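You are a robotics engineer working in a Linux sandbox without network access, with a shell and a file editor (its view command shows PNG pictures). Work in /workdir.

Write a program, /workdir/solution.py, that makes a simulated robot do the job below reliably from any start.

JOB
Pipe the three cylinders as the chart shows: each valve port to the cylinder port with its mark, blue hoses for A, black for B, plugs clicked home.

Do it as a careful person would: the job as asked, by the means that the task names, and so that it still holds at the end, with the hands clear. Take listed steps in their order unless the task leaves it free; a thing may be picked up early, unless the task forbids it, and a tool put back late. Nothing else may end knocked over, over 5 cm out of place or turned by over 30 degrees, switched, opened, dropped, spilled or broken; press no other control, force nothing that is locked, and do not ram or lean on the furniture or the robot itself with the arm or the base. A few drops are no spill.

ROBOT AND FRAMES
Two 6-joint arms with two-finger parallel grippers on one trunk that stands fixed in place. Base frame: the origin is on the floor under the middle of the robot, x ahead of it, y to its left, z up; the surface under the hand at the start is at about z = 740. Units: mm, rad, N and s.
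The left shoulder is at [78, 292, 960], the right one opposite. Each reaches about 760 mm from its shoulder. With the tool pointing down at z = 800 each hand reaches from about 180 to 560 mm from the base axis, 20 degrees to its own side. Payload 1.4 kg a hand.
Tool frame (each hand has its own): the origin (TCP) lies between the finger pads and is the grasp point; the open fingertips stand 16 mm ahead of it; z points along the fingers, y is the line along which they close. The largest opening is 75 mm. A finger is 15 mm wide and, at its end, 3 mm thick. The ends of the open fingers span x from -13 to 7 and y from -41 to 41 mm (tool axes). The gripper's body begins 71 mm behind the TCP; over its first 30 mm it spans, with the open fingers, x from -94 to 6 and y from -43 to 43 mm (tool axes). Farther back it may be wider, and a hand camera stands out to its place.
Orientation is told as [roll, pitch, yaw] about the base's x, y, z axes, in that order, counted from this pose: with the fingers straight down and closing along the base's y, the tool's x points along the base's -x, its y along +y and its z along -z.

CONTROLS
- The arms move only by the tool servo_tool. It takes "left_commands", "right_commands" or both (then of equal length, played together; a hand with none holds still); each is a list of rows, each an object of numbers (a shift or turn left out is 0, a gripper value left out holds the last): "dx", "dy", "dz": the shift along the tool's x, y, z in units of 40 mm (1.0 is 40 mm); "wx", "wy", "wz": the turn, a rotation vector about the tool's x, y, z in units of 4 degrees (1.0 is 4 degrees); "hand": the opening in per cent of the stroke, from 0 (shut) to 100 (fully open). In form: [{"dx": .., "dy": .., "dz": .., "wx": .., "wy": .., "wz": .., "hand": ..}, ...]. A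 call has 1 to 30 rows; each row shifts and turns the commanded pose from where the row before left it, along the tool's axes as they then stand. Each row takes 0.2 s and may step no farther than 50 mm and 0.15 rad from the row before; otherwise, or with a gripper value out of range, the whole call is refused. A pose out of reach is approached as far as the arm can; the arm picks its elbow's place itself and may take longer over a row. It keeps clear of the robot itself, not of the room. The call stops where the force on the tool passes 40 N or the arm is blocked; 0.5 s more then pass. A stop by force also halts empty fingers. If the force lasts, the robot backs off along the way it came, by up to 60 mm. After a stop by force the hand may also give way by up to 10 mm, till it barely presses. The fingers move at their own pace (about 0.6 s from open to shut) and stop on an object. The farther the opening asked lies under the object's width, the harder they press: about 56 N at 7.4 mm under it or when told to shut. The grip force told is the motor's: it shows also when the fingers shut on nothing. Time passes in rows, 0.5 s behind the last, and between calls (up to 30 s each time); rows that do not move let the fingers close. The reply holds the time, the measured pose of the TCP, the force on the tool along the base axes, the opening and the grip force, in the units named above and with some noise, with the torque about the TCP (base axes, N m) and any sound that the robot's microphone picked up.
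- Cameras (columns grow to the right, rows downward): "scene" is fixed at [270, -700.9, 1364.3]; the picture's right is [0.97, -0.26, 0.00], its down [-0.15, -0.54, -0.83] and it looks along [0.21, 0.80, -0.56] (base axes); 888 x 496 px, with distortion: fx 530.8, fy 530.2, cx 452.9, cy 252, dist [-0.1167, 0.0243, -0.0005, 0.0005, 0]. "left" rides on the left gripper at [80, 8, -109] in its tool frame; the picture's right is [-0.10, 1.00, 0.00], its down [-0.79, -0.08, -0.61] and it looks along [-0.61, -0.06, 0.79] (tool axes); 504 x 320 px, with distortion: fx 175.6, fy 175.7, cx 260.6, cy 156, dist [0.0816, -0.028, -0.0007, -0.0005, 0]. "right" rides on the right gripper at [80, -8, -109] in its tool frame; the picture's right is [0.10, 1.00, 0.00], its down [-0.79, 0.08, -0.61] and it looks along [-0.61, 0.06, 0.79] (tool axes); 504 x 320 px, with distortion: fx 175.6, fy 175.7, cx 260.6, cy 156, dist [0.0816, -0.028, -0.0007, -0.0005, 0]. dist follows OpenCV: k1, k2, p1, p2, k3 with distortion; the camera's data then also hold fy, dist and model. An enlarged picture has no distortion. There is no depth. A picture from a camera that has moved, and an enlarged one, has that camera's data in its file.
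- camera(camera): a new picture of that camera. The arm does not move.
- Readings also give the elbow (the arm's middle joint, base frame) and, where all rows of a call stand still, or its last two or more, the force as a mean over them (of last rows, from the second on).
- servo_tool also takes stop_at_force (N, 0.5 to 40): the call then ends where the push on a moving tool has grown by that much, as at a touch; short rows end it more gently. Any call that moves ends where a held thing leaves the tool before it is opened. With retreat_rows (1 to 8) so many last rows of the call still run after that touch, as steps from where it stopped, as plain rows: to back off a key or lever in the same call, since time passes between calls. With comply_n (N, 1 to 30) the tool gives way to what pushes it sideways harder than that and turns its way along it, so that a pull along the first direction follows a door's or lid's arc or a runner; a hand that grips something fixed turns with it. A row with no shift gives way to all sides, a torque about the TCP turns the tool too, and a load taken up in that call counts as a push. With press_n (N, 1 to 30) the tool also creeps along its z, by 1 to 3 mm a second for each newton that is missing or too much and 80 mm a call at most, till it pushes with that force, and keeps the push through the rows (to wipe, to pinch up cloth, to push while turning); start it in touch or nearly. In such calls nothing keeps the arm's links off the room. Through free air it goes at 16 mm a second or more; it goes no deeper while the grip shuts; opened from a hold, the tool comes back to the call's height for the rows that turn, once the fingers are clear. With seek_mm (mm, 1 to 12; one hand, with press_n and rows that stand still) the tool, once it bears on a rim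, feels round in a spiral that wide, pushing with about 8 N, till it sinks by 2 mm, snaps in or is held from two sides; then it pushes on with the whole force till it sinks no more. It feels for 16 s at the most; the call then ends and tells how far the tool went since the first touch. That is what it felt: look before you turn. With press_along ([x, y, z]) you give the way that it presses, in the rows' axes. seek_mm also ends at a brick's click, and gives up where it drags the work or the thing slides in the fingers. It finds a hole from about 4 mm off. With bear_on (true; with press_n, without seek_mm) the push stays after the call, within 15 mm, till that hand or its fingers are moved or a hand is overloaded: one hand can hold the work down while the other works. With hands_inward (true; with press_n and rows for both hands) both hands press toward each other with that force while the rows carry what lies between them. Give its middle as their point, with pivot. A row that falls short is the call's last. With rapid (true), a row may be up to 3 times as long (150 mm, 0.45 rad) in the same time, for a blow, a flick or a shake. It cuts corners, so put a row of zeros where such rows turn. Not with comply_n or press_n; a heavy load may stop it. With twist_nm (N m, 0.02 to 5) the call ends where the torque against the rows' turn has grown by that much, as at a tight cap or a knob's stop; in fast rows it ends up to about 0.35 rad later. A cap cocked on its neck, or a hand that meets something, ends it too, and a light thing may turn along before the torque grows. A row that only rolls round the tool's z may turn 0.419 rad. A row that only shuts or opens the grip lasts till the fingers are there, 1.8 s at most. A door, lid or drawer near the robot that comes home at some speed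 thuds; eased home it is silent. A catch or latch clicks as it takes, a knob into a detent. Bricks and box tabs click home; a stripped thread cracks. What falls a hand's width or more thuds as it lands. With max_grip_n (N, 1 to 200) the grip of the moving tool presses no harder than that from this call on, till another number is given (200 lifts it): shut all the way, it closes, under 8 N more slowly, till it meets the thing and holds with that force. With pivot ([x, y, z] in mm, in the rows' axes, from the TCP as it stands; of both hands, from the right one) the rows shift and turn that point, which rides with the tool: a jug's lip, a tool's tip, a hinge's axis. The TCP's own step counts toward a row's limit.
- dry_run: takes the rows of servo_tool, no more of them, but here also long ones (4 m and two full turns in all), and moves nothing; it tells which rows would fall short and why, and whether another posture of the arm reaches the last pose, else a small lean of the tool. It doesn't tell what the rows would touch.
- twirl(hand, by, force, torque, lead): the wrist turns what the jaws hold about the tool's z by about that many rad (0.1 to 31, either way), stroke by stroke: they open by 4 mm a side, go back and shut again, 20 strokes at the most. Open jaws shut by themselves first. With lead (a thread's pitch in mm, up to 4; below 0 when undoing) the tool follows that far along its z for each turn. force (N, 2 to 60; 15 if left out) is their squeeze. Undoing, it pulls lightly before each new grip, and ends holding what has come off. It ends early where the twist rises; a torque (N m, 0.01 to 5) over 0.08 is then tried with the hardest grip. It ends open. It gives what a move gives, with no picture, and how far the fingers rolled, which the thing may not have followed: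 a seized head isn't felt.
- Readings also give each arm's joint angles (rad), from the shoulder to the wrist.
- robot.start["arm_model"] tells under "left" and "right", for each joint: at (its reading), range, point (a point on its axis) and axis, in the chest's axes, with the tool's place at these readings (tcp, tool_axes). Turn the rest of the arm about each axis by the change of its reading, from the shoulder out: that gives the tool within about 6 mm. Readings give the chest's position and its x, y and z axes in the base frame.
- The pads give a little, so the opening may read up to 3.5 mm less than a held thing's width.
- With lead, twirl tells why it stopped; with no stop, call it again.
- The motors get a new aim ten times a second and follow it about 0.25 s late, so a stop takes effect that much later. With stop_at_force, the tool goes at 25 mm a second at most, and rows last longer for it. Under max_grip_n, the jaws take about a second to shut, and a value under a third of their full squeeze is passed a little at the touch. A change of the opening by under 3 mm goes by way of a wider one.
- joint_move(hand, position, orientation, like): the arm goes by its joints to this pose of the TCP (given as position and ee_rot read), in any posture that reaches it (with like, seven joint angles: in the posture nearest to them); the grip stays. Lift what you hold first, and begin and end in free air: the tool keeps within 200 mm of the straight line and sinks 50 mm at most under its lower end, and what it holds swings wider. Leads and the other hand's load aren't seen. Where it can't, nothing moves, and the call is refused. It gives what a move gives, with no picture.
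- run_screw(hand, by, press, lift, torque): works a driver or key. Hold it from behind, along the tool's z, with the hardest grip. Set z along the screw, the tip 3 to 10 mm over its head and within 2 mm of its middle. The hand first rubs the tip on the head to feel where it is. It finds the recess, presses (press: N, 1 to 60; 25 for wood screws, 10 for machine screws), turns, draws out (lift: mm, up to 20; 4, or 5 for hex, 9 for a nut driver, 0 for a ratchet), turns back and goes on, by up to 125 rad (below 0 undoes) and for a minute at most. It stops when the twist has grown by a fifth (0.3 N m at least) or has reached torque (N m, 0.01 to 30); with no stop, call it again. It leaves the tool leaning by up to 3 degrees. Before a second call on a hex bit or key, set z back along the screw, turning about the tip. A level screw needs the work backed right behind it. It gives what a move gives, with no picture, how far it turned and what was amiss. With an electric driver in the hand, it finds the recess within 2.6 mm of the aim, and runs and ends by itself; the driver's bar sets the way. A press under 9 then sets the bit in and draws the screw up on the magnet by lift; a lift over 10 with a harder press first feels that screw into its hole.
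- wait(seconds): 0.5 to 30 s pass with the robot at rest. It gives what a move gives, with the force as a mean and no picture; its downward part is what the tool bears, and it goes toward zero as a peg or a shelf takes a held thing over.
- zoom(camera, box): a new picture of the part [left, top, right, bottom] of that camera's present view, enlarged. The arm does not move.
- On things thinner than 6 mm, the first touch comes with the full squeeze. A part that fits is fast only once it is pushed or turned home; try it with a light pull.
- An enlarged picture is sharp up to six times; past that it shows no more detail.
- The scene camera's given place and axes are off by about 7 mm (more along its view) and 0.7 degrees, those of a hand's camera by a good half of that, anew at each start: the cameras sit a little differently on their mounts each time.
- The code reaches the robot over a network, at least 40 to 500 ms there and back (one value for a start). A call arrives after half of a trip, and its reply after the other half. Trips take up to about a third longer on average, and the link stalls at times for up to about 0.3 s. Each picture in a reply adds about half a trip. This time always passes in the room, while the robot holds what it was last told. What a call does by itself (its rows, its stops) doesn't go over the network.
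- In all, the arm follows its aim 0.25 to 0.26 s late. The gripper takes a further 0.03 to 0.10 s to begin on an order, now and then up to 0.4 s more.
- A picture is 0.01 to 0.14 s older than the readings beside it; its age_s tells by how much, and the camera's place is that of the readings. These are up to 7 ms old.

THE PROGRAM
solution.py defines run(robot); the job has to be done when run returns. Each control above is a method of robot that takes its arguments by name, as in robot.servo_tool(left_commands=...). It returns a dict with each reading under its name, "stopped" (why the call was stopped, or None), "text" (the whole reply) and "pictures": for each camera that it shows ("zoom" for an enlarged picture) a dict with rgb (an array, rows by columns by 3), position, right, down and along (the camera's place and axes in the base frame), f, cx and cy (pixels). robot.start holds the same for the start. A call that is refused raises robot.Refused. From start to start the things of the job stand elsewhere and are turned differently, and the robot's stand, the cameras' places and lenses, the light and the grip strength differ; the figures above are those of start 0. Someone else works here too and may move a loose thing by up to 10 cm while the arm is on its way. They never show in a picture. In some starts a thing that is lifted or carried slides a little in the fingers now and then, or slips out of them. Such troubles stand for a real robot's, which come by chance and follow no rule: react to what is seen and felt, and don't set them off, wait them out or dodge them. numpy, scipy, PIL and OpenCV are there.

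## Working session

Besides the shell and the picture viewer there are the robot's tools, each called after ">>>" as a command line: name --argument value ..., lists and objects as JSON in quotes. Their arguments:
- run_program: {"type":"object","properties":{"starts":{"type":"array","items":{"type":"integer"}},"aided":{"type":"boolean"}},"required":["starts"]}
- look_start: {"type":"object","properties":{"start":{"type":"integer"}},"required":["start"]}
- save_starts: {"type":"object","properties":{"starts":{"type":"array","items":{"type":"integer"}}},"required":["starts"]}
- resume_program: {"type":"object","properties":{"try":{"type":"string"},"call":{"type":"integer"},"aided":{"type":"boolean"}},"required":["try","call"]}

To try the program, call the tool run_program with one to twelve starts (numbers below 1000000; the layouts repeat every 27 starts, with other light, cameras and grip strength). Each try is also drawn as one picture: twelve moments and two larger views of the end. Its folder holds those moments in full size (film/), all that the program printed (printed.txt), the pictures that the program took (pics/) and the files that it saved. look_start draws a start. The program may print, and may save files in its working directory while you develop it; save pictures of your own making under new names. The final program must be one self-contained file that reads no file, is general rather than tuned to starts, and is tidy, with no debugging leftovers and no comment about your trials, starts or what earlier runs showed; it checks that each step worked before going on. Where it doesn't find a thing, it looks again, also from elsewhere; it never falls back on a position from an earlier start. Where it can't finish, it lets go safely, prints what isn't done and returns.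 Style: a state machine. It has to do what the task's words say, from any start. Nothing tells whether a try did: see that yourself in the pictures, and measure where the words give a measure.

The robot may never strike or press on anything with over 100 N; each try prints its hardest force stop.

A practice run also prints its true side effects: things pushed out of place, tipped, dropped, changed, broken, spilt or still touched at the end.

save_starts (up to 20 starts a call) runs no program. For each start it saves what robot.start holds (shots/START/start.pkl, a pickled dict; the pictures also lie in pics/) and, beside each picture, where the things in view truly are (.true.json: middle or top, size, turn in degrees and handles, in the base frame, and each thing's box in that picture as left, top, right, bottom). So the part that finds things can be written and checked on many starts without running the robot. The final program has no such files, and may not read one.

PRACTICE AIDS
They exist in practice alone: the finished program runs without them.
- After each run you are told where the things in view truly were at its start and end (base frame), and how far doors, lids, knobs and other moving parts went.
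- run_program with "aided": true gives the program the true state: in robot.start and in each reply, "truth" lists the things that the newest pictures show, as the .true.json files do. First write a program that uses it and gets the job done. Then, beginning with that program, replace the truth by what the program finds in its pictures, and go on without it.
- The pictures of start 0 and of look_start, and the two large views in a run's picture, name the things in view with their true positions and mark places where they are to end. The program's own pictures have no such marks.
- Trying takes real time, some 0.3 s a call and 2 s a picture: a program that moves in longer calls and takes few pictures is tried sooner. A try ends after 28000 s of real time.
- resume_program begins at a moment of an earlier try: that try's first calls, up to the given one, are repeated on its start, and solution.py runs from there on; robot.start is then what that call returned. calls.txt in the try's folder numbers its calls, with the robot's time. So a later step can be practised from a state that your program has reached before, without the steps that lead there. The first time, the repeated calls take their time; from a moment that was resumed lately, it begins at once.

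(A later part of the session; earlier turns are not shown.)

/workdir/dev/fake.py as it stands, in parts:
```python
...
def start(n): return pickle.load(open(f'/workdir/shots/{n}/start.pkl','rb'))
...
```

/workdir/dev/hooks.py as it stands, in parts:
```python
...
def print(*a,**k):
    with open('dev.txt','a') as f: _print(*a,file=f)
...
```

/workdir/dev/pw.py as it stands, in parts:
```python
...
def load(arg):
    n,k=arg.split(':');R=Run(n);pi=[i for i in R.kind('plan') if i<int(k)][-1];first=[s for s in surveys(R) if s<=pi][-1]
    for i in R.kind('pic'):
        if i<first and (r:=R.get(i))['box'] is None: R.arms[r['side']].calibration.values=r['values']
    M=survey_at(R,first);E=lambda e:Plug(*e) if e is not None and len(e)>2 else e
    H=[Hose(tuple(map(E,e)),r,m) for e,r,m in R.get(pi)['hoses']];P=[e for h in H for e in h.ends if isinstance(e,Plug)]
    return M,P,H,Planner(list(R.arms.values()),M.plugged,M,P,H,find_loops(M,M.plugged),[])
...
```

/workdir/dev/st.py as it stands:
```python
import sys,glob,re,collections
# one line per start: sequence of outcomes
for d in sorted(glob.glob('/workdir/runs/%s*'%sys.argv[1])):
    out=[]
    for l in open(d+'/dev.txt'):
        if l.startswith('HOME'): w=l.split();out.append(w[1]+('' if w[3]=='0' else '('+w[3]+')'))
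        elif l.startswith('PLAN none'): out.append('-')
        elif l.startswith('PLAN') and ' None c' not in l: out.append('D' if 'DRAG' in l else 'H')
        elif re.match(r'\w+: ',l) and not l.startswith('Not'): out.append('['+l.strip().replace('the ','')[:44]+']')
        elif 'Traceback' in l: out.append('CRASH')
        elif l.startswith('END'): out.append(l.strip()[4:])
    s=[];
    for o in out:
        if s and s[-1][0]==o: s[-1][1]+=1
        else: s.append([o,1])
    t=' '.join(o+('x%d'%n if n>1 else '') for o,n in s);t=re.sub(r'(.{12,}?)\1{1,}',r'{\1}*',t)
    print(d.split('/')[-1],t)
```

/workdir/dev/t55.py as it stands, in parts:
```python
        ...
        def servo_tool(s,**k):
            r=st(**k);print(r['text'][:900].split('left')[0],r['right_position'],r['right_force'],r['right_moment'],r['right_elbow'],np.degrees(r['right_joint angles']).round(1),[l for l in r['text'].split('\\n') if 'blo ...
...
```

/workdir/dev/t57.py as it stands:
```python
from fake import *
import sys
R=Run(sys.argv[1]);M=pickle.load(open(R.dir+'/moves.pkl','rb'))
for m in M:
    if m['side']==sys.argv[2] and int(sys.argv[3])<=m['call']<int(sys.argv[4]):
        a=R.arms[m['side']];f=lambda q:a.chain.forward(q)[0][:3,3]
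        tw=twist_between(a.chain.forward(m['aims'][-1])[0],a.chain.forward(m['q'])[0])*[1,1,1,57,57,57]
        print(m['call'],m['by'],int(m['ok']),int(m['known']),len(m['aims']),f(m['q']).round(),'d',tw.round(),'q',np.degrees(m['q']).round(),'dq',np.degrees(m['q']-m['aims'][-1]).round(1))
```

>>> run_program --starts '[40,41,42,43,44,45,46,47,48,49]'

```text
start 40: the program ran to its end; ended at 1409 s after 823 calls; force stops 0; side effects: none; picture: runs/037_start40/film.png
truly, at the start (base frame, mm): blue air hose middle [307.0, -191.0, 743.0]; blue hose plug middle [300.0, 38.0, 748.0], turned 2.0 degrees; blue hose plug middle [315.0, -419.0, 748.0], turned -178.0 degrees; black air hose middle [486.0, 23.0, 743.0]; black hose plug middle [479.0, 252.0, 748.0], turned 2.0 degrees; black hose plug middle [493.0, -205.0, 748.0], turned -178.0 degrees; blue air hose middle [386.0, -204.0, 743.0]; blue hose plug middle [381.0, 25.0, 748.0], turned 1.0 degrees; blue hose plug middle [391.0, -432.0, 748.0], turned -179.0 degrees; black air hose middle [401.0, -24.0, 743.0]; black hose plug middle [394.0, 204.0, 748.0], turned 3.0 degrees; black hose plug middle [409.0, -252.0, 748.0], turned -175.0 degrees; blue air hose middle [395.0, -132.0, 743.0]; blue hose plug middle [390.0, 96.0, 748.0], turned 4.0 degrees; blue hose plug middle [399.0, -361.0, 748.0], turned -178.0 degrees; black air hose middle [455.0, -75.0, 743.0]
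truly, at the end (base frame, mm): blue air hose middle [383.0, -236.0, 764.0]; blue hose plug middle [495.0, -300.0, 790.0], turned -90.0 degrees; blue hose plug middle [495.0, -157.0, 790.0], turned -90.0 degrees; black air hose middle [399.0, 101.0, 772.0]; black hose plug middle [495.0, -43.0, 790.0], turned -90.0 degrees; black hose plug middle [495.0, 245.0, 790.0], turned -90.0 degrees; blue air hose middle [413.0, -32.0, 794.0]; blue hose plug middle [495.0, -81.0, 790.0], turned -90.0 degrees; blue hose plug middle [545.0, -28.0, 868.0], turned -90.0 degrees; black air hose middle [414.0, -169.0, 795.0]; black hose plug middle [545.0, -172.0, 868.0], turned -91.0 degrees; black hose plug middle [495.0, -119.0, 790.0], turned -90.0 degrees; blue air hose middle [378.0, 54.0, 763.0]; blue hose plug middle [495.0, -5.0, 790.0], turned -90.0 degrees; blue hose plug middle [495.0, 100.0, 790.0], turned -90.0 degrees; black air hose middle [393.0, -317.0, 764.0]
12 plugged

start 41: the program ran to its end; ended at 1551 s after 878 calls; force stops 2, the hardest at 40 N; side effects: none; picture: runs/037_start41/film.png
truly, at the start (base frame, mm): blue air hose middle [254.0, -39.0, 743.0]; blue hose plug middle [246.0, 189.0, 748.0], turned 2.0 degrees; blue hose plug middle [262.0, -267.0, 748.0], turned -178.0 degrees; black air hose middle [305.0, 25.0, 743.0]; black hose plug middle [302.0, 253.0, 748.0], turned 1.0 degrees; black hose plug middle [308.0, -204.0, 748.0], turned -179.0 degrees; blue air hose middle [329.0, -91.0, 743.0]; blue hose plug middle [344.0, 137.0, 748.0], turned -4.0 degrees; blue hose plug middle [314.0, -319.0, 748.0], turned 176.0 degrees; black air hose middle [356.0, 55.0, 743.0]; black hose plug middle [344.0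, 283.0, 748.0], turned 3.0 degrees; black hose plug middle [369.0, -173.0, 748.0], turned -177.0 degrees; blue air hose middle [384.0, -36.0, 743.0]; blue hose plug middle [393.0, 192.0, 748.0], turned -2.0 degrees; blue hose plug middle [375.0, -265.0, 748.0], turned 178.0 degrees; black air hose middle [421.0, 43.0, 743.0]
truly, at the end (base frame, mm): blue air hose middle [330.0, -125.0, 764.0]; blue hose plug middle [445.0, -200.0, 790.0], turned -90.0 degrees; blue hose plug middle [445.0, -57.0, 790.0], turned -90.0 degrees; black air hose middle [363.0, -70.0, 797.0]; black hose plug middle [495.0, -72.0, 868.0], turned -90.0 degrees; black hose plug middle [445.0, -19.0, 790.0], turned -90.0 degrees; blue air hose middle [360.0, 69.0, 804.0]; blue hose plug middle [495.0, 72.0, 868.0], turned 90.0 degrees; blue hose plug middle [445.0, 19.0, 790.0], turned 90.0 degrees; black air hose middle [353.0, 202.0, 764.0]; black hose plug middle [445.0, 57.0, 790.0], turned -91.0 degrees; black hose plug middle [445.0, 345.0, 790.0], turned -90.0 degrees; blue air hose middle [327.0, 151.0, 766.0]; blue hose plug middle [446.0, 95.0, 790.0], turned -90.0 degrees; blue hose plug middle [445.0, 200.0, 790.0], turned -90.0 degrees; black air hose middle [345.0, -220.0, 759.0]
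12 plugged

start 42: the program ran to its end; ended at 1540 s after 947 calls; force stops 0; side effects: none; picture: runs/037_start42/film.png
truly, at the start (base frame, mm): blue air hose middle [314.0, -210.0, 743.0]; blue hose plug middle [306.0, 8.0, 748.0], turned -18.0 degrees; blue hose plug middle [334.0, -431.0, 748.0], turned 168.0 degrees; black air hose middle [323.0, -123.0, 744.0]; black hose plug middle [357.0, 103.0, 748.0], turned -8.0 degrees; black hose plug middle [298.0, -349.0, 748.0], turned -178.0 degrees; blue air hose middle [398.0, -274.0, 743.0]; blue hose plug middle [377.0, -47.0, 748.0], turned 5.0 degrees; blue hose plug middle [419.0, -502.0, 748.0], turned -175.0 degrees; black air hose middle [413.0, -70.0, 743.0]; black hose plug middle [414.0, 159.0, 748.0], turned 0.0 degrees; black hose plug middle [412.0, -298.0, 748.0], turned 180.0 degrees; blue air hose middle [433.0, -185.0, 743.0]; blue hose plug middle [446.0, 43.0, 748.0], turned -3.0 degrees; blue hose plug middle [421.0, -414.0, 748.0], turned 177.0 degrees; black air hose middle [468.0, -70.0, 743.0]
truly, at the end (base frame, mm): blue air hose middle [395.0, 35.0, 772.0]; blue hose plug middle [495.0, -55.0, 790.0], turned -90.0 degrees; blue hose plug middle [495.0, 50.0, 790.0], turned -91.0 degrees; black air hose middle [411.0, -213.0, 797.0]; black hose plug middle [545.0, -222.0, 868.0], turned -91.0 degrees; black hose plug middle [495.0, -169.0, 790.0], turned -90.0 degrees; blue air hose middle [381.0, -285.0, 765.0]; blue hose plug middle [495.0, -207.0, 790.0], turned -90.0 degrees; blue hose plug middle [495.0, -350.0, 790.0], turned -90.0 degrees; black air hose middle [410.0, 59.0, 768.0]; black hose plug middle [495.0, -93.0, 790.0], turned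 -91.0 degrees; black hose plug middle [494.0, 195.0, 790.0], turned -90.0 degrees; blue air hose middle [415.0, -108.0, 791.0]; blue hose plug middle [545.0, -78.0, 868.0], turned -86.0 degrees; blue hose plug middle [495.0, -131.0, 790.0], turned -90.0 degrees; black air hose middle [393.0, -365.0, 765.0]
12 plugged

start 43: the program ran to its end; ended at 3436 s after 1720 calls; force stops 0; side effects: none; picture: runs/037_start43/film.png
truly, at the start (base frame, mm): blue air hose middle [364.0, -255.0, 744.0]; blue hose plug middle [298.0, -37.0, 748.0], turned 18.0 degrees; blue hose plug middle [417.0, -477.0, 748.0], turned -162.0 degrees; black air hose middle [330.0, -12.0, 743.0]; black hose plug middle [305.0, 213.0, 748.0], turned 13.0 degrees; black hose plug middle [338.0, -237.0, 748.0], turned -166.0 degrees; blue air hose middle [394.0, -165.0, 743.0]; blue hose plug middle [383.0, 62.0, 748.0], turned 3.0 degrees; blue hose plug middle [432.0, -389.0, 748.0], turned -163.0 degrees; black air hose middle [419.0, -64.0, 743.0]; black hose plug middle [420.0, 164.0, 748.0], turned -2.0 degrees; black hose plug middle [441.0, -291.0, 749.0], turned -170.0 degrees; blue air hose middle [445.0, -170.0, 743.0]; blue hose plug middle [439.0, 59.0, 748.0], turned 1.0 degrees; blue hose plug middle [452.0, -398.0, 748.0], turned -177.0 degrees; black air hose middle [485.0, -97.0, 743.0]
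truly, at the end (base frame, mm): blue air hose middle [394.0, -204.0, 770.0]; blue hose plug middle [496.0, -300.0, 790.0], turned -89.0 degrees; blue hose plug middle [495.0, -157.0, 790.0], turned -90.0 degrees; black air hose middle [430.0, -160.0, 817.0]; black hose plug middle [546.0, -172.0, 868.0], turned 90.0 degrees; black hose plug middle [494.0, -119.0, 790.0], turned -90.0 degrees; blue air hose middle [419.0, -47.0, 806.0]; blue hose plug middle [496.0, -81.0, 790.0], turned -91.0 degrees; blue hose plug middle [545.0, -28.0, 868.0], turned -91.0 degrees; black air hose middle [403.0, 101.0, 763.0]; black hose plug middle [495.0, -43.0, 790.0], turned -90.0 degrees; black hose plug middle [495.0, 245.0, 790.0], turned -90.0 degrees; blue air hose middle [380.0, 40.0, 764.0]; blue hose plug middle [495.0, -5.0, 790.0], turned -90.0 degrees; blue hose plug middle [495.0, 100.0, 790.0], turned -90.0 degrees; black air hose middle [424.0, -272.0, 790.0]
12 plugged

start 44: the program ran to its end; ended at 1515 s after 844 calls; force stops 1, the hardest at 40 N; side effects: none; picture: runs/037_start44/film.png
truly, at the start (base frame, mm): blue air hose middle [260.0, 60.0, 743.0]; blue hose plug middle [250.0, 289.0, 748.0], turned 3.0 degrees; blue hose plug middle [270.0, -168.0, 748.0], turned -177.0 degrees; black air hose middle [309.0, 53.0, 744.0]; black hose plug middle [294.0, 281.0, 748.0], turned 3.0 degrees; black hose plug middle [353.0, -170.0, 748.0], turned -161.0 degrees; blue air hose middle [318.0, -31.0, 743.0]; blue hose plug middle [332.0, 197.0, 748.0], turned -4.0 degrees; blue hose plug middle [303.0, -258.0, 748.0], turned 180.0 degrees; black air hose middle [398.0, 122.0, 744.0]; black hose plug middle [376.0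, 347.0, 748.0], turned 9.0 degrees; black hose plug middle [454.0, -96.0, 748.0], turned -157.0 degrees; blue air hose middle [428.0, -25.0, 743.0]; blue hose plug middle [441.0, 203.0, 748.0], turned -3.0 degrees; blue hose plug middle [413.0, -253.0, 748.0], turned 172.0 degrees; black air hose middle [373.0, 61.0, 744.0]
truly, at the end (base frame, mm): blue air hose middle [361.0, 69.0, 798.0]; blue hose plug middle [445.0, 19.0, 790.0], turned -90.0 degrees; blue hose plug middle [495.0, 72.0, 868.0], turned -90.0 degrees; black air hose middle [348.0, -220.0, 764.0]; black hose plug middle [446.0, -345.0, 790.0], turned -89.0 degrees; black hose plug middle [445.0, -95.0, 790.0], turned -90.0 degrees; blue air hose middle [328.0, 143.0, 763.0]; blue hose plug middle [445.0, 95.0, 790.0], turned -90.0 degrees; blue hose plug middle [445.0, 200.0, 790.0], turned -91.0 degrees; black air hose middle [349.0, 200.0, 769.0]; black hose plug middle [445.0, 57.0, 790.0], turned -90.0 degrees; black hose plug middle [445.0, 345.0, 790.0], turned -89.0 degrees; blue air hose middle [348.0, -146.0, 763.0]; blue hose plug middle [446.0, -200.0, 790.0], turned -90.0 degrees; blue hose plug middle [445.0, -57.0, 790.0], turned -90.0 degrees; black air hose middle [367.0, -82.0, 797.0]
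12 plugged

start 45: the program ran to its end; ended at 1401 s after 857 calls; force stops 0; side effects: none; picture: runs/037_start45/film.png
truly, at the start (base frame, mm): blue air hose middle [330.0, -66.0, 743.0]; blue hose plug middle [326.0, 163.0, 748.0], turned 4.0 degrees; blue hose plug middle [332.0, -294.0, 748.0], turned -179.0 degrees; black air hose middle [325.0, 90.0, 743.0]; black hose plug middle [359.0, 316.0, 748.0], turned -9.0 degrees; black hose plug middle [291.0, -136.0, 748.0], turned 171.0 degrees; blue air hose middle [384.0, -59.0, 743.0]; blue hose plug middle [392.0, 169.0, 748.0], turned -2.0 degrees; blue hose plug middle [376.0, -288.0, 748.0], turned 178.0 degrees; black air hose middle [422.0, 106.0, 743.0]; black hose plug middle [443.0, 334.0, 748.0], turned -5.0 degrees; black hose plug middle [402.0, -121.0, 748.0], turned 175.0 degrees; blue air hose middle [436.0, -114.0, 743.0]; blue hose plug middle [432.0, 114.0, 748.0], turned 1.0 degrees; blue hose plug middle [440.0, -343.0, 748.0], turned -179.0 degrees; black air hose middle [491.0, 17.0, 743.0]
truly, at the end (base frame, mm): blue air hose middle [412.0, 65.0, 795.0]; blue hose plug middle [495.0, 19.0, 790.0], turned -90.0 degrees; blue hose plug middle [545.0, 72.0, 868.0], turned -90.0 degrees; black air hose middle [412.0, -63.0, 795.0]; black hose plug middle [545.0, -72.0, 868.0], turned -91.0 degrees; black hose plug middle [495.0, -19.0, 790.0], turned -90.0 degrees; blue air hose middle [383.0, 158.0, 763.0]; blue hose plug middle [495.0, 95.0, 790.0], turned -90.0 degrees; blue hose plug middle [495.0, 200.0, 790.0], turned -90.0 degrees; black air hose middle [396.0, -209.0, 766.0]; black hose plug middle [495.0, -95.0, 790.0], turned -90.0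 degrees; black hose plug middle [495.0, -345.0, 790.0], turned -91.0 degrees; blue air hose middle [384.0, -139.0, 763.0]; blue hose plug middle [495.0, -200.0, 790.0], turned -89.0 degrees; blue hose plug middle [495.0, -57.0, 790.0], turned -90.0 degrees; black air hose middle [405.0, 196.0, 763.0]
12 plugged

start 46: the program ran to its end; ended at 1719 s after 823 calls; force stops 0; side effects: none; picture: runs/037_start46/film.png
truly, at the start (base frame, mm): blue air hose middle [317.0, -212.0, 744.0]; blue hose plug middle [306.0, 15.0, 749.0], turned 9.0 degrees; blue hose plug middle [310.0, -440.0, 748.0], turned 177.0 degrees; black air hose middle [334.0, 18.0, 743.0]; black hose plug middle [380.0, 241.0, 748.0], turned -10.0 degrees; black hose plug middle [297.0, -204.0, 748.0], turned -174.0 degrees; blue air hose middle [327.0, -92.0, 744.0]; blue hose plug middle [310.0, 131.0, 748.0], turned -8.0 degrees; blue hose plug middle [346.0, -314.0, 748.0], turned 167.0 degrees; black air hose middle [417.0, -49.0, 743.0]; black hose plug middle [421.0, 179.0, 748.0], turned -1.0 degrees; black hose plug middle [412.0, -278.0, 748.0], turned 179.0 degrees; blue air hose middle [453.0, -135.0, 743.0]; blue hose plug middle [449.0, 94.0, 748.0], turned 1.0 degrees; blue hose plug middle [457.0, -363.0, 748.0], turned -179.0 degrees; black air hose middle [480.0, -12.0, 743.0]
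truly, at the end (base frame, mm): blue air hose middle [415.0, -50.0, 794.0]; blue hose plug middle [545.0, -28.0, 868.0], turned -90.0 degrees; blue hose plug middle [495.0, -81.0, 790.0], turned -90.0 degrees; black air hose middle [411.0, -168.0, 799.0]; black hose plug middle [545.0, -172.0, 868.0], turned -90.0 degrees; black hose plug middle [495.0, -119.0, 790.0], turned -90.0 degrees; blue air hose middle [380.0, 60.0, 765.0]; blue hose plug middle [495.0, 100.0, 790.0], turned -90.0 degrees; blue hose plug middle [495.0, -5.0, 790.0], turned -91.0 degrees; black air hose middle [394.0, -320.0, 764.0]; black hose plug middle [496.0, -445.0, 790.0], turned -90.0 degrees; black hose plug middle [496.0, -195.0, 790.0], turned -90.0 degrees; blue air hose middle [379.0, -227.0, 765.0]; blue hose plug middle [496.0, -300.0, 790.0], turned -90.0 degrees; blue hose plug middle [496.0, -157.0, 790.0], turned -90.0 degrees; black air hose middle [405.0, 103.0, 763.0]
12 plugged

start 47: the program ran to its end; ended at 2029 s after 995 calls; force stops 1, the hardest at 40 N; side effects: none; picture: runs/037_start47/film.png
truly, at the start (base frame, mm): blue air hose middle [268.0, -49.0, 743.0]; blue hose plug middle [250.0, 179.0, 748.0], turned 5.0 degrees; blue hose plug middle [286.0, -277.0, 748.0], turned -175.0 degrees; black air hose middle [349.0, 186.0, 744.0]; black hose plug middle [394.0, 409.0, 748.0], turned -8.0 degrees; black hose plug middle [279.0, -31.0, 749.0], turned 159.0 degrees; blue air hose middle [286.0, 73.0, 743.0]; blue hose plug middle [261.0, 300.0, 748.0], turned 6.0 degrees; blue hose plug middle [312.0, -154.0, 748.0], turned -172.0 degrees; black air hose middle [359.0, 111.0, 743.0]; black hose plug middle [345.0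, 338.0, 748.0], turned 3.0 degrees; black hose plug middle [358.0, -117.0, 748.0], turned -178.0 degrees; blue air hose middle [395.0, -52.0, 743.0]; blue hose plug middle [377.0, 175.0, 748.0], turned 10.0 degrees; blue hose plug middle [397.0, -281.0, 748.0], turned 180.0 degrees; black air hose middle [404.0, 54.0, 743.0]
truly, at the end (base frame, mm): blue air hose middle [360.0, 114.0, 798.0]; blue hose plug middle [495.0, 122.0, 868.0], turned -90.0 degrees; blue hose plug middle [445.0, 69.0, 790.0], turned -90.0 degrees; black air hose middle [352.0, 248.0, 763.0]; black hose plug middle [445.0, 107.0, 790.0], turned -90.0 degrees; black hose plug middle [445.0, 395.0, 790.0], turned -89.0 degrees; blue air hose middle [328.0, 188.0, 766.0]; blue hose plug middle [445.0, 145.0, 790.0], turned -90.0 degrees; blue hose plug middle [445.0, 250.0, 790.0], turned -90.0 degrees; black air hose middle [342.0, -173.0, 767.0]; black hose plug middle [445.0, -45.0, 790.0], turned -90.0 degrees; black hose plug middle [445.0, -295.0, 790.0], turned -90.0 degrees; blue air hose middle [331.0, -86.0, 762.0]; blue hose plug middle [445.0, -150.0, 790.0], turned -90.0 degrees; blue hose plug middle [445.0, -7.0, 790.0], turned -90.0 degrees; black air hose middle [373.0, -14.0, 790.0]
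12 plugged

start 48: the program ran to its end; ended at 1752 s after 948 calls; force stops 0; side effects: none; picture: runs/037_start48/film.png
truly, at the start (base frame, mm): blue air hose middle [252.0, -175.0, 743.0]; blue hose plug middle [255.0, 53.0, 748.0], turned -1.0 degrees; blue hose plug middle [249.0, -404.0, 748.0], turned 179.0 degrees; black air hose middle [306.0, -23.0, 743.0]; black hose plug middle [311.0, 206.0, 748.0], turned -1.0 degrees; black hose plug middle [301.0, -251.0, 748.0], turned 179.0 degrees; blue air hose middle [329.0, -221.0, 743.0]; blue hose plug middle [336.0, 7.0, 748.0], turned 1.0 degrees; blue hose plug middle [318.0, -450.0, 748.0], turned 177.0 degrees; black air hose middle [374.0, -117.0, 743.0]; black hose plug middle [388.0, 111.0, 748.0], turned -4.0 degrees; black hose plug middle [362.0, -345.0, 748.0], turned 176.0 degrees; blue air hose middle [383.0, -191.0, 744.0]; blue hose plug middle [366.0, 37.0, 748.0], turned 9.0 degrees; blue hose plug middle [387.0, -420.0, 748.0], turned -180.0 degrees; black air hose middle [435.0, -110.0, 743.0]
truly, at the end (base frame, mm): blue air hose middle [363.0, -77.0, 798.0]; blue hose plug middle [445.0, -131.0, 790.0], turned -90.0 degrees; blue hose plug middle [495.0, -78.0, 868.0], turned -90.0 degrees; black air hose middle [349.0, 51.0, 773.0]; black hose plug middle [445.0, -93.0, 790.0], turned -90.0 degrees; black hose plug middle [445.0, 195.0, 790.0], turned -90.0 degrees; blue air hose middle [330.0, 2.0, 763.0]; blue hose plug middle [445.0, -55.0, 790.0], turned -90.0 degrees; blue hose plug middle [445.0, 50.0, 790.0], turned -90.0 degrees; black air hose middle [422.0, -187.0, 806.0]; black hose plug middle [445.0, -169.0, 790.0], turned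 -90.0 degrees; black hose plug middle [495.0, -222.0, 868.0], turned 90.0 degrees; blue air hose middle [329.0, -275.0, 765.0]; blue hose plug middle [445.0, -350.0, 790.0], turned -90.0 degrees; blue hose plug middle [445.0, -207.0, 790.0], turned -90.0 degrees; black air hose middle [344.0, -374.0, 765.0]
12 plugged

start 49: the program ran to its end; ended at 1888 s after 1085 calls; force stops 1, the hardest at 40 N; side effects: none; picture: runs/037_start49/film.png
truly, at the start (base frame, mm): blue air hose middle [254.0, -144.0, 743.0]; blue hose plug middle [262.0, 84.0, 748.0], turned -2.0 degrees; blue hose plug middle [246.0, -373.0, 748.0], turned 178.0 degrees; black air hose middle [294.0, -61.0, 743.0]; black hose plug middle [288.0, 167.0, 748.0], turned 1.0 degrees; black hose plug middle [299.0, -290.0, 748.0], turned -179.0 degrees; blue air hose middle [342.0, -124.0, 743.0]; blue hose plug middle [331.0, 104.0, 748.0], turned 1.0 degrees; blue hose plug middle [354.0, -352.0, 748.0], turned -177.0 degrees; black air hose middle [384.0, 30.0, 743.0]; black hose plug middle [407.0, 258.0, 748.0], turned -6.0 degrees; black hose plug middle [361.0, -197.0, 748.0], turned 174.0 degrees; blue air hose middle [388.0, -151.0, 744.0]; blue hose plug middle [341.0, 68.0, 755.0], turned 29.0 degrees; blue hose plug middle [395.0, -379.0, 748.0], turned -178.0 degrees; black air hose middle [423.0, -70.0, 743.0]
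truly, at the end (base frame, mm): blue air hose middle [392.0, 30.0, 823.0]; blue hose plug middle [445.0, 100.0, 790.0], turned -90.0 degrees; blue hose plug middle [445.0, -5.0, 790.0], turned -90.0 degrees; black air hose middle [364.0, -169.0, 794.0]; black hose plug middle [495.0, -172.0, 868.0], turned -90.0 degrees; black hose plug middle [445.0, -119.0, 790.0], turned -90.0 degrees; blue air hose middle [371.0, -68.0, 789.0]; blue hose plug middle [495.0, -28.0, 868.0], turned -90.0 degrees; blue hose plug middle [445.0, -81.0, 790.0], turned -90.0 degrees; black air hose middle [369.0, -277.0, 781.0]; black hose plug middle [445.0, -445.0, 790.0], turned -91.0 degrees; black hose plug middle [445.0, -195.0, 790.0], turned -91.0 degrees; blue air hose middle [333.0, -224.0, 767.0]; blue hose plug middle [445.0, -300.0, 790.0], turned -89.0 degrees; blue hose plug middle [445.0, -157.0, 790.0], turned -90.0 degrees; black air hose middle [350.0, 104.0, 769.0]
12 plugged
```

```bash
cd /workdir/dev; python3 st.py 037 | cut -c1-1100; for p in "037_start42 c1B" "037_start43 v2B" "036_start54 v2A"; do set -- $p; echo $p $(grep "out $2" /workdir/runs/$1/dev.txt); done; grep "   out " /workdir/runs/037*/dev.txt | awk '$4>0.6'; grep -h "^CPU" /workdir/runs/037*/dev.txt | head -3
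```

```text
037_start40 v3B c3B v3A c3A Hx2 v1A c1A H [pick: left arm did not get there: stopped in] H v1B c1B v2B c2B v2A [pick: left arm did not get there: stopped in] c2A calls 823 real 2435
037_start41 v3B c3B v3A c3A Hx2 v1B c1B v1A c1A H [pick: left arm did not get there: stopped in] v2A c2A(1) [pick: right arm did not get there: out of re] v2B - D c2B calls 878 real 2681
037_start42 v3B c3B v3A c3A v1B(1) c1B v1A c1A v2A{ [align: left arm did not get there: held back] D}*x2 c2A(1) [pick: there is no room to take plug]x2 H v2B c2B calls 947 real 2588
037_start43 v1B c1B v3A c3A v3B c3B v1A c1A H v2B - D -x5 [survey: no plug can be taken] - D - Dx2 c2B D Hx2 [hoist: left arm did not get there: held back] [seat: c2B stands out inf] [seat: v2B stands out 2] -x5 [survey: no plug can be taken] - D - D H - c2B D H [pick: fingers shut to 3 mm, not on plug alon] H [hoist: left arm did not get there: held back]x2 v2A Dx2 [align: plug sits too badly in fingers for cy] c2A(1) calls 1720 real 5040
037_start44 v3B c3B v1A c1A v1B c1B H v3A D c3A [back_out: plug does not go into valve 2B] v2A c2A v2B c2B calls 844 real 2582
037_start45 v3A c3A [back_out: plug sits too badly in fingers for] v3B [align: plug sits too badly in fingers for cy] c3B v1B c1B Hx2 v1A c1A v2A c2A H v2B c2B calls 857 real 2462
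037_start46 v3B c3B v1B c1B v3A c3A [align: plug sits too badly in fingers for va] v1A c1A H v2A [pick: fingers shut to 0 mm, not on plug alon] D c2A v2B c2B calls 823 real 2518
037_start47 [back_out: plug does not go into valve 3B] [lay_down: right arm did not get there: held ] v3A c3A [pick: fingers shut to 0 mm, not on plug alon] v1B c1B v3B c3B H v1A c1A H v2A c2A v2B [align: right arm did not get there: stopped ] D H - H c2B calls 995 real 3123
037_start48 v3B c3B v3A c3A H [pick: plug slipped from fingers] v1A c1A v1B(3) c1B v2B [back_out: plug sits too badly in fingers for] c2B v2A{ H [pick: there is no room to take plug]}* H [pick: plug is not where it was seen] H [pick: there is no room to take plug] D c2A calls 948 real 2574
037_start49 v3A c3A v3B c3B H v1B(1) c1B H [lay_down: right arm did not get there: held ]x2 H v1A c1A(1) [hoist: left arm did not get there: held back] [lay_down: left arm did not get there: held b] H [lay_down: left arm did not get there: held b]x2 [seat: c1A stands out 5] [pick: fingers shut to 0 mm, not on plug alon] H v2B c2B H v2A c2A calls 1085 real 3217
037_start42 c1B out c1B 0.1 out c1B -0.2 out c1B -0.2 out c1B -0.1
037_start43 v2B out v2B -0.6 out v2B 1.7 out v2B 0.2 out v2B 1.2 out v2B 0.8 out v2B 1.0
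036_start54 v2A out v2A -0.7 out v2A 0.5
/workdir/runs/037_start41/dev.txt:   out c3B 0.9
/workdir/runs/037_start43/dev.txt:   out c2B inf
/workdir/runs/037_start43/dev.txt:   out v2B 1.7
/workdir/runs/037_start43/dev.txt:   out v2B 1.2
/workdir/runs/037_start43/dev.txt:   out v2B 0.8
/workdir/runs/037_start43/dev.txt:   out v2B 1.0
/workdir/runs/037_start49/dev.txt:   out v3B 1.0
/workdir/runs/037_start49/dev.txt:   out v3B 0.7
/workdir/runs/037_start49/dev.txt:   out c1A 5.1
CPU {'calibrate': 13, 'survey': 20, 'count': 160, 'plan': 123, 'pick': 27, 'hoist': 3, 'align': 21, 'enter': 20, 'press': 0, 'release': 0, 'confirm': 18, 'lay_down': 0, 'recover': 0, 'inspect': 20}
CPU {'calibrate': 11, 'survey': 20, 'count': 210, 'plan': 127, 'pick': 28, 'hoist': 3, 'align': 24, 'enter': 23, 'press': 0, 'release': 0, 'confirm': 19, 'lay_down': 0, 'recover': 0, 'back_out': 0, 'drag': 0, 'inspect': 17}
CPU {'calibrate': 10, 'survey': 23, 'count': 64, 'plan': 120, 'pick': 27, 'hoist': 3, 'align': 23, 'enter': 25, 'press': 0, 'release': 0, 'confirm': 18, 'back_out': 0, 'recover': 0, 'lay_down': 0, 'inspect': 49, 'drag': 1}
```

```bash
cd /workdir/dev; grep -A8 "seat: v2B" /workdir/runs/037_start43/dev.txt | cut -c1-150; grep -A8 "seat: c1A" /workdir/runs/037_start49/dev.txt | cut -c1-150; python3 rv.py 037_start43:330:14
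```

```text
seat: v2B stands out 2
   loc 750 reseat right (511, 0.88) [ 0.8 -1.2  0.1 -0.1 -0.1 -0.1]
   steer 4 [ 0.6 -0.4  0.2]
   steer 2 [-0.4  0.  -1.3]
   ! 946 servo_tool stopped in row 13 (right hand): the arm was blocked; the commanded pose is  []
   loc 753 look_at_rig right (685, 0.85) [-0.3  1.3 -0.  -0.1 -0.1  0. ]
   fit inspect 756 0.71 [ 3.9  0.2 -1.1 10.6 -1.5 -0. ] 
   out v2B 0.2
   fit inspect 758 0.71 [3.2 0.  0.3 9.1 0.7 0.4] 
seat: c1A stands out 5
   loc 524 reseat left (378, 0.74) [ 1.1  1.5  0.3 -0.1 -0.1  0.1]
   steer 1 [-0.1  0.5  0. ]
   steer 5 [-1.8 -2.2 -0.4]
   ! 736 servo_tool stopped in row 13 (left hand): the arm was blocked; the commanded pose is n []
   loc 527 look_at_rig left (723, 0.73) [-0.1 -0.2  0.2  0.1  0.   0.1]
   fit inspect 530 0.67 [ 1.8 -0.2  2.  -1.   0.6  0.4] 
   out v1A -0.8
   fit inspect 532 0.64 [ 3.6  0.4 -0.5 -5.3 -0.7 -1.1] 
```

View /workdir/v/a.png

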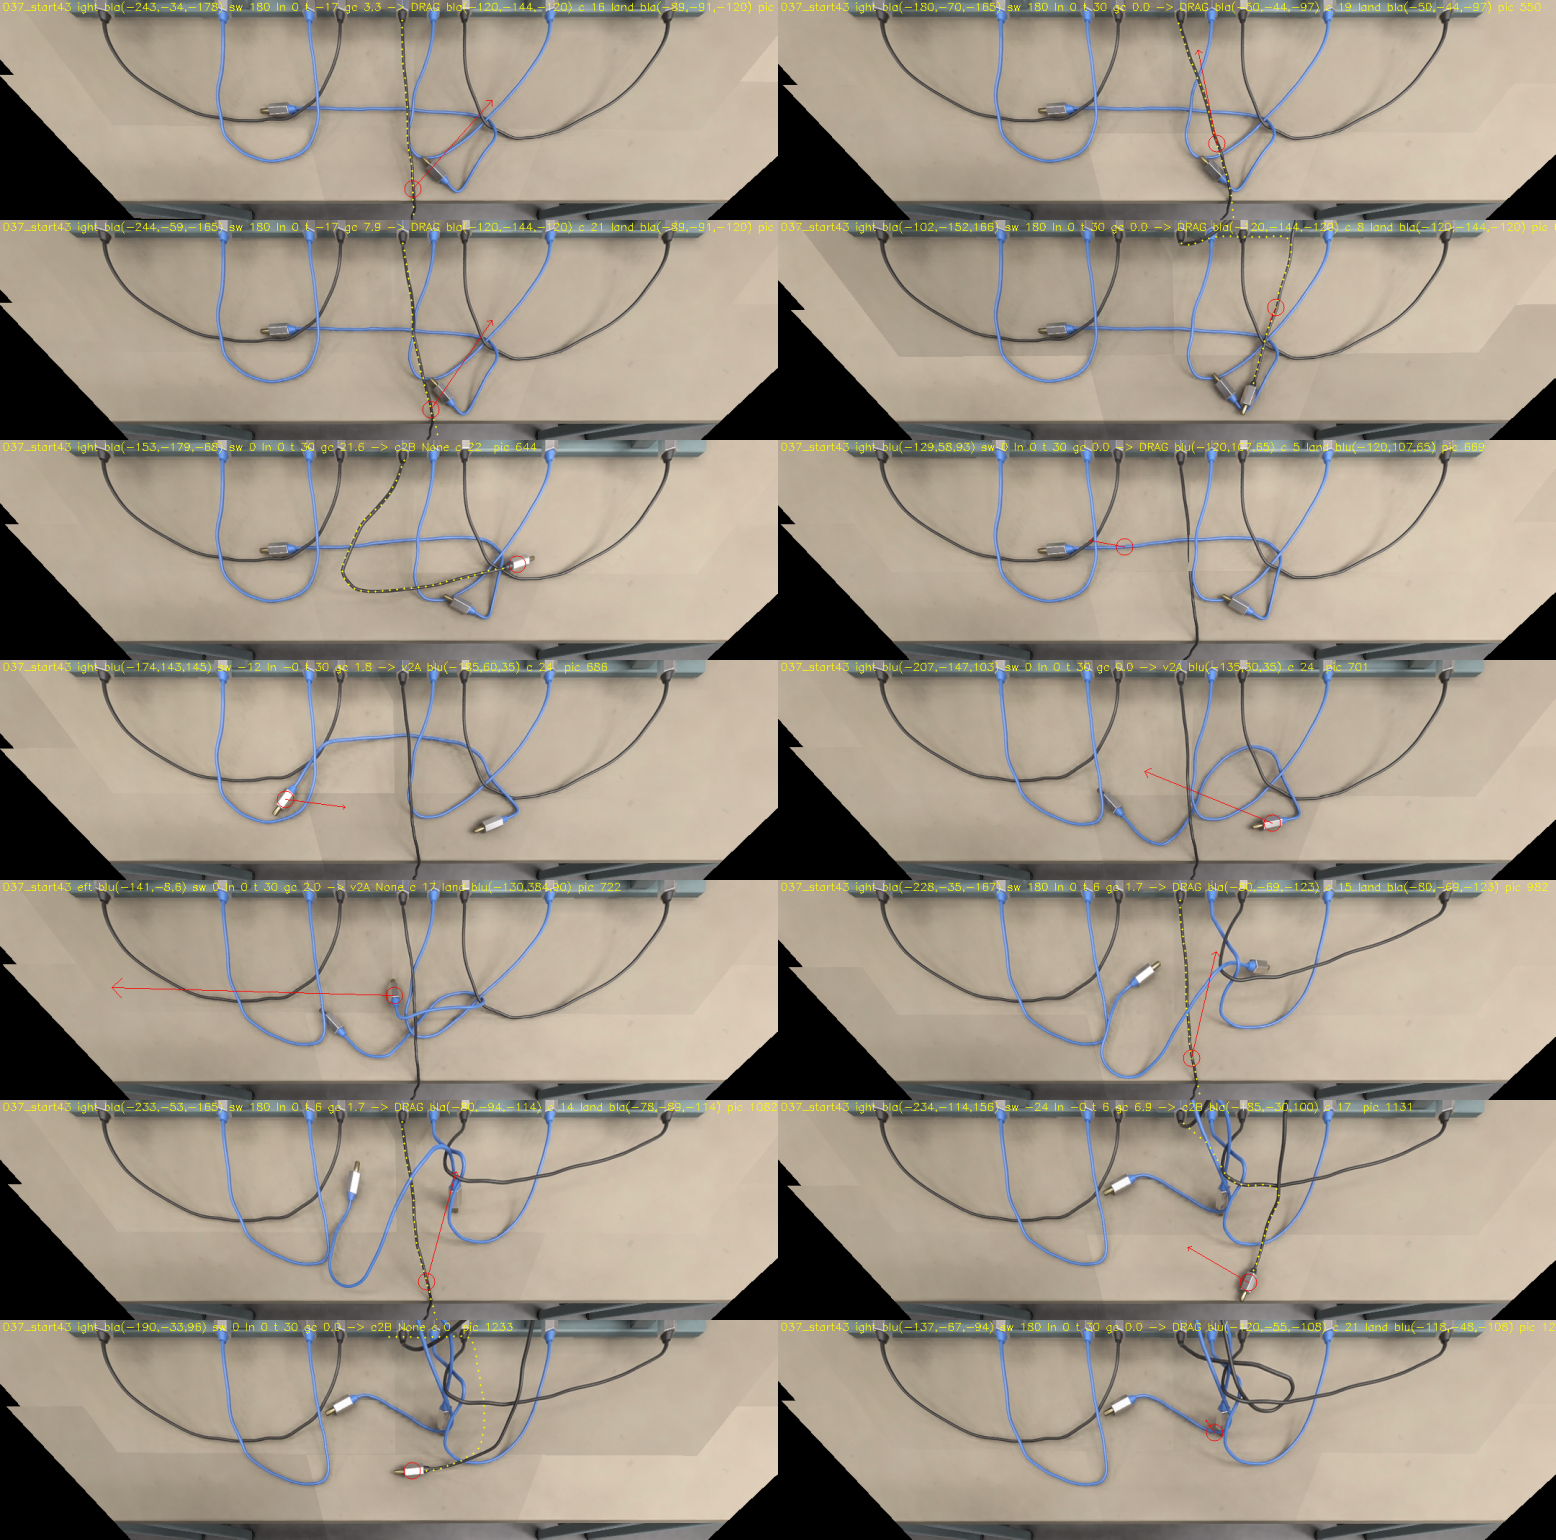

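```bash
cd /workdir/dev; awk '/pic 644/{f=1} /pic 669/{f=0} f' /workdir/runs/037_start43/dev.txt | cut -c1-150 | head -40; echo; awk '/seat: c1A/{f=1} f' /workdir/runs/037_start49/dev.txt | grep "out c1A\|extra\|HOME" | head -8;  cat one.py | head -20
```

```text
PLAN 0s right bla(-153,-179,-68|0.71) sw 0 ln 0 t 30 gc 21.6 -> c2B None c 22  pic 644
   links blu(-133,153,96|0.91)-blu(-210,-101,62|0.90):40 bla(-153,-179,-68|0.71)-v2B:40
   loc 644 plan right (94, 0.78) None
pick call 763 pic 646
   fit pick 646 0.60 [ 3.3 -1.2 -0.5 -4.2  0.6  0.2] bla(-153,-179,-68|0.71)
   steer 1 [ 0.5 -0.9  0.3]
   gap 15.7
align call 769 pic 648
   steer 2 [ 0.9 -1.9  0.7]
   fit align 648 0.71 [-3.5  0.1 -0.5 -5.8 -4.5 -0.5] 
   loc 650 align right (504, 0.79) [-0.3  0.2  0.7 -0.  -0.2  0.1]
   tip [-20.9  -1.4   3.5] True
enter call 777 pic 653
   steer 5 [-0.1 -1.3 -1.1]
   push 5 [ 6.4 -1.   1. ] [-12.7, -1.6, -0.3] 15.7
   fit enter 653 0.69 [ 0.5  0.  -0.2 -6.2 -0.1  0. ] 
   loc 655 enter right (446, 0.81) [-1.8  0.6 -0.   0.  -0.1  0.2]
   tip [ 5.4 -0.3  0. ] True
   extra 788 {'heard': 'snap'}
   push 24 [20.9 -1.4  3.6] [-31.7, -2.4, -2.0] 15.7
   extra 789 {'heard': 'pop'}
   push 2 [-130.6  -15.8  -31.8] [3.4, 0.4, -0.2] 15.7
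   ! 790 servo_tool None ['right hand out of reach, approached as far as the arm can: row 4 (row 4: joint 4 at its end (1 is at the shoulder); short b
   extra 791 {'heard': 'thud'}
HOME c2B tries 0 n 10
   fit confirm 658 0.01 [-6.5 -1.2 -2.   2.6  6.9  1.7] 
   out c2B 0.0
   loc 660 survey right (355, 0.92) [-0.6 -0.3 -0.6  0.1  0.   0.1]
   count 2 unseen 0 0

   out c1A -0.6
   extra 875 {'heard': 'snap'}
HOME v2B tries 0 n 9
   extra 920 {'heard': 'snap'}
HOME c2B tries 0 n 10
   extra 1007 {'heard': 'snap'}
HOME v2A tries 0 n 11
   extra 1053 {'heard': 'snap'}

_cf=Piping.confirm
def confirm(s):
    r=_cf(s);return None if len(s.plugged)>=4 else r
Piping.confirm=confirm
MAX_TROUBLES=3
```

```bash
cd /workdir/dev; python3 t57.py 037_start43 right 784 794 | cut -c1-200; sed -n '786,791p' /workdir/runs/037_start43/calls.txt | cut -c1-400; grep -l "'pop'" /workdir/runs/03*/dev.txt; grep -n -B3 -A2 "pop" /workdir/runs/03[3-7]*/dev.txt | cut -d/ -f4- | cut -c1-170 | head -60; python3 - <<'E'
import pickle,numpy as np
np.set_printoptions(precision=1,suppress=True,linewidth=150)
for m in pickle.load(open('/workdir/runs/037_start43/moves.pkl','rb')):
    if m['call'] in (788,789): print(np.degrees(m['q0']));print(np.degrees(m['aims'])[-3:])
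E
```

```text
784 push 1 1 4 [ 531. -175.  879.] d [-39.   1. -12.  -1.   8.   1.] q [15. 36. 81. 37. 93. 14.] dq [ 0.8 -1.3  2.3  7.  -1.   0.7]
788 push 1 1 10 [ 545. -175.  880.] d [-130.   10. -111.   -4.   35.    6.] q [14. 37. 79. 36. 93. 13.] dq [ 2.4  0.   5.6 29.8 -5.6  0.7]
789 push 1 1 2 [ 401. -188.  859.] d [-160.  -11.  -23.   -4.   33.    5.] q [16. 35. 87. 61. 88. 11.] dq [ 2.2 -3.4  9.2 27.  -5.2 -1.3]
790 ease 0 0 1 [ 277. -207.  909.] d [-125.  -20.   50.   -4.   29.    4.] q [18. 33. 93. 86. 85.  8.] dq [ 1.8 -3.   6.4 25.6 -3.9 -3.7]
792 move 1 0 11 [ 385. -184.  924.] d [-15.   2.  -3.   1.   4.   1.] q [17. 30. 81. 73. 87. 11.] dq [ 0.3  0.5  0.7  2.4 -1.9 -1.1]
786 1571.6 s camera
787 1572.0 s zoom
788 1575.2 s servo_tool
789 1577.5 s servo_tool
790 1579.1 s servo_tool
791 1580.5 s servo_tool
/workdir/runs/034_start27/dev.txt
/workdir/runs/034_start34/dev.txt
/workdir/runs/037_start43/dev.txt
034_start27/dev.txt-258-recover call 369 pic 321
034_start27/dev.txt-259-lay_down: the right arm did not get there: held back
034_start27/dev.txt-260-recover call 372 pic 321
034_start27/dev.txt:261:   extra 373 {'heard': 'pop'}
034_start27/dev.txt-262-   loc 321 survey left (299, 0.94) [-0.2 -0.4 -0.6  0.1 -0.1 -0. ]
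034_start27/dev.txt-263-   fit count 329 0.39 [ 1.8  2.7 -3.8 -0.3  2.5  2.6] bla(-113,-173,-97|0.76)
--
034_start34/dev.txt-257-   ! 467 servo_tool stopped in row 6 (right hand): the force on the tool passed its limit at 40 []
034_start34/dev.txt-258-lay_down: the right arm did not get there: stopped in row 6 (right hand): the force on the tool passed its limit at 40 N (the readings are from af
034_start34/dev.txt-259-recover call 467 pic 268
034_start34/dev.txt:260:   extra 468 {'heard': 'pop'}
034_start34/dev.txt-261-   loc 268 survey right (298, 0.97) [-0.6 -0.1 -0.4 -0.1 -0.2 -0.1]
034_start34/dev.txt-262-   fit count 276 0.39 [-0.7  2.4 -3.4 -0.9  3.   2.8] bla(-112,-189,-93|0.69)
--
037_start43/dev.txt-526-   tip [ 5.4 -0.3  0. ] True
037_start43/dev.txt-527-   extra 788 {'heard': 'snap'}
037_start43/dev.txt-528-   push 24 [20.9 -1.4  3.6] [-31.7, -2.4, -2.0] 15.7
037_start43/dev.txt:529:   extra 789 {'heard': 'pop'}
037_start43/dev.txt-530-   push 2 [-130.6  -15.8  -31.8] [3.4, 0.4, -0.2] 15.7
037_start43/dev.txt-531-   ! 790 servo_tool None ['right hand out of reach, approached as far as the arm can: row 4 (row 4: joint 4 at its end (1 is at the shoulder); sho
[14.8 36.1 81.4 36.5 93.2 13.6]
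[[12.2 37.6 74.   8.3 98.5 12.8]
 [12.  37.5 73.6  5.7 99.  12.7]
 [12.  37.5 73.6  5.7 99.  12.7]]
[14.4 37.5 79.2 35.6 93.4 13.4]
[[13.3 38.4 76.3 26.  95.1 12.8]
 [13.9 38.8 77.5 33.7 93.6 12.8]]
```

```bash
cd /workdir; cp solution.py /workdir/dev/sol037.py; cat > solution.py <<'E'
def run(robot):
    print(repr(robot.start['stopped']))
    print(robot.start['text'])
    r = robot.servo_tool(right_commands=[{'dx': 0.0}, {'dx': 0.0}])
    print(r['text'])
E
```

```text
(no output)
```

>>> resume_program --try "037_start43" --call 788

```text
start 43: the program ran to its end; ended at 1561 s after 1 calls; force stops 2, the hardest at 40 N; side effects: none; picture: runs/038_start43/film.png
truly, at the start (base frame, mm): blue air hose middle [364.0, -255.0, 744.0]; blue hose plug middle [298.0, -37.0, 748.0], turned 18.0 degrees; blue hose plug middle [417.0, -477.0, 748.0], turned -162.0 degrees; black air hose middle [330.0, -12.0, 743.0]; black hose plug middle [305.0, 213.0, 748.0], turned 13.0 degrees; black hose plug middle [338.0, -237.0, 748.0], turned -166.0 degrees; blue air hose middle [394.0, -165.0, 743.0]; blue hose plug middle [383.0, 62.0, 748.0], turned 3.0 degrees; blue hose plug middle [432.0, -389.0, 748.0], turned -163.0 degrees; black air hose middle [419.0, -64.0, 743.0]; black hose plug middle [420.0, 164.0, 748.0], turned -2.0 degrees; black hose plug middle [441.0, -291.0, 749.0], turned -170.0 degrees; blue air hose middle [445.0, -170.0, 743.0]; blue hose plug middle [439.0, 59.0, 748.0], turned 1.0 degrees; blue hose plug middle [452.0, -398.0, 748.0], turned -177.0 degrees; black air hose middle [485.0, -97.0, 743.0]
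truly, at the end (base frame, mm): blue air hose middle [411.0, 7.0, 754.0]; blue hose plug middle [392.0, 230.0, 748.0], turned 1.0 degrees; blue hose plug middle [496.0, -157.0, 790.0], turned -90.0 degrees; black air hose middle [302.0, -91.0, 743.0]; black hose plug middle [281.0, 129.0, 748.0], turned -16.0 degrees; black hose plug middle [391.0, -299.0, 748.0], turned -152.0 degrees; blue air hose middle [386.0, -112.0, 745.0]; blue hose plug middle [369.0, 85.0, 750.0], turned -145.0 degrees; blue hose plug middle [341.0, -150.0, 748.0], turned -48.0 degrees; black air hose middle [386.0, 101.0, 753.0]; black hose plug middle [496.0, -43.0, 790.0], turned -90.0 degrees; black hose plug middle [401.0, 317.0, 748.0], turned -13.0 degrees; blue air hose middle [310.0, 129.0, 747.0]; blue hose plug middle [347.0, -14.0, 748.0], turned -95.0 degrees; blue hose plug middle [377.0, 332.0, 748.0], turned -4.0 degrees; black air hose middle [401.0, -293.0, 772.0]
None
time: 1560.0
left_position: [230.5, 421.3, 991.6]
left_ee_rot: [-0.012, -0.192, 0.049]
left_force: [-0.2, 1.0, -0.3]
left_moment: [-0.01, -0.01, 0.03]
left_finger_gap: 74.9
left_finger_force: 0.1
left_joint angles: [-0.597, -0.241, 0.0, 1.972, 1.251, 1.461, -0.541]
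left_elbow: [24.1, 276.2, 1220.0]
right_position: [655.9, -183.0, 1001.9]
right_ee_rot: [0.238, -1.046, -0.229]
right_force: [-9.9, -1.3, -2.6]
right_moment: [0.06, 0.12, 0.02]
right_finger_gap: 0.0
right_finger_force: 43.3
right_joint angles: [0.22, 0.597, 0.0, 1.299, 0.192, 1.724, 0.222]
right_elbow: [224.3, -264.5, 1176.4]
right joints allow a turn about the tool's z of: [1.745, -2.269]
chest position: [0.0, 0.0, 960.2]
chest axes: [[1.0, 0.0, 0.0], [0.0, 1.0, 0.0], [0.0, 0.0, 1.0]]
stops so far: 10, the hardest at 40 N
time: 1561.2
left_position: [230.5, 421.3, 991.6]
left_ee_rot: [-0.012, -0.192, 0.049]
left_force: [0.7, -0.7, -0.4]
left_mean force: [0.24, -0.36, 0.08]
left_moment: [0.02, -0.01, 0.01]
left_finger_gap: 74.9
left_finger_force: 0.0
left_joint angles: [-0.597, -0.241, 0.0, 1.972, 1.251, 1.461, -0.541]
left_elbow: [24.1, 276.2, 1220.0]
right_position: [656.1, -183.3, 1002.2]
right_ee_rot: [0.236, -1.047, -0.229]
right_force: [-7.8, -1.3, -1.5]
right_mean force: [-8.93, -1.44, -2.57]
right_moment: [0.07, 0.13, 0.03]
right_finger_gap: 0.0
right_finger_force: 43.7
right_joint angles: [0.22, 0.597, 0.0, 1.299, 0.192, 1.726, 0.222]
right_elbow: [224.3, -264.5, 1176.4]
right joints allow a turn about the tool's z of: [1.745, -2.269]
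chest position: [0.0, 0.0, 960.2]
chest axes: [[1.0, 0.0, 0.0], [0.0, 1.0, 0.0], [0.0, 0.0, 1.0]]
stops so far: 10, the hardest at 40 N
```

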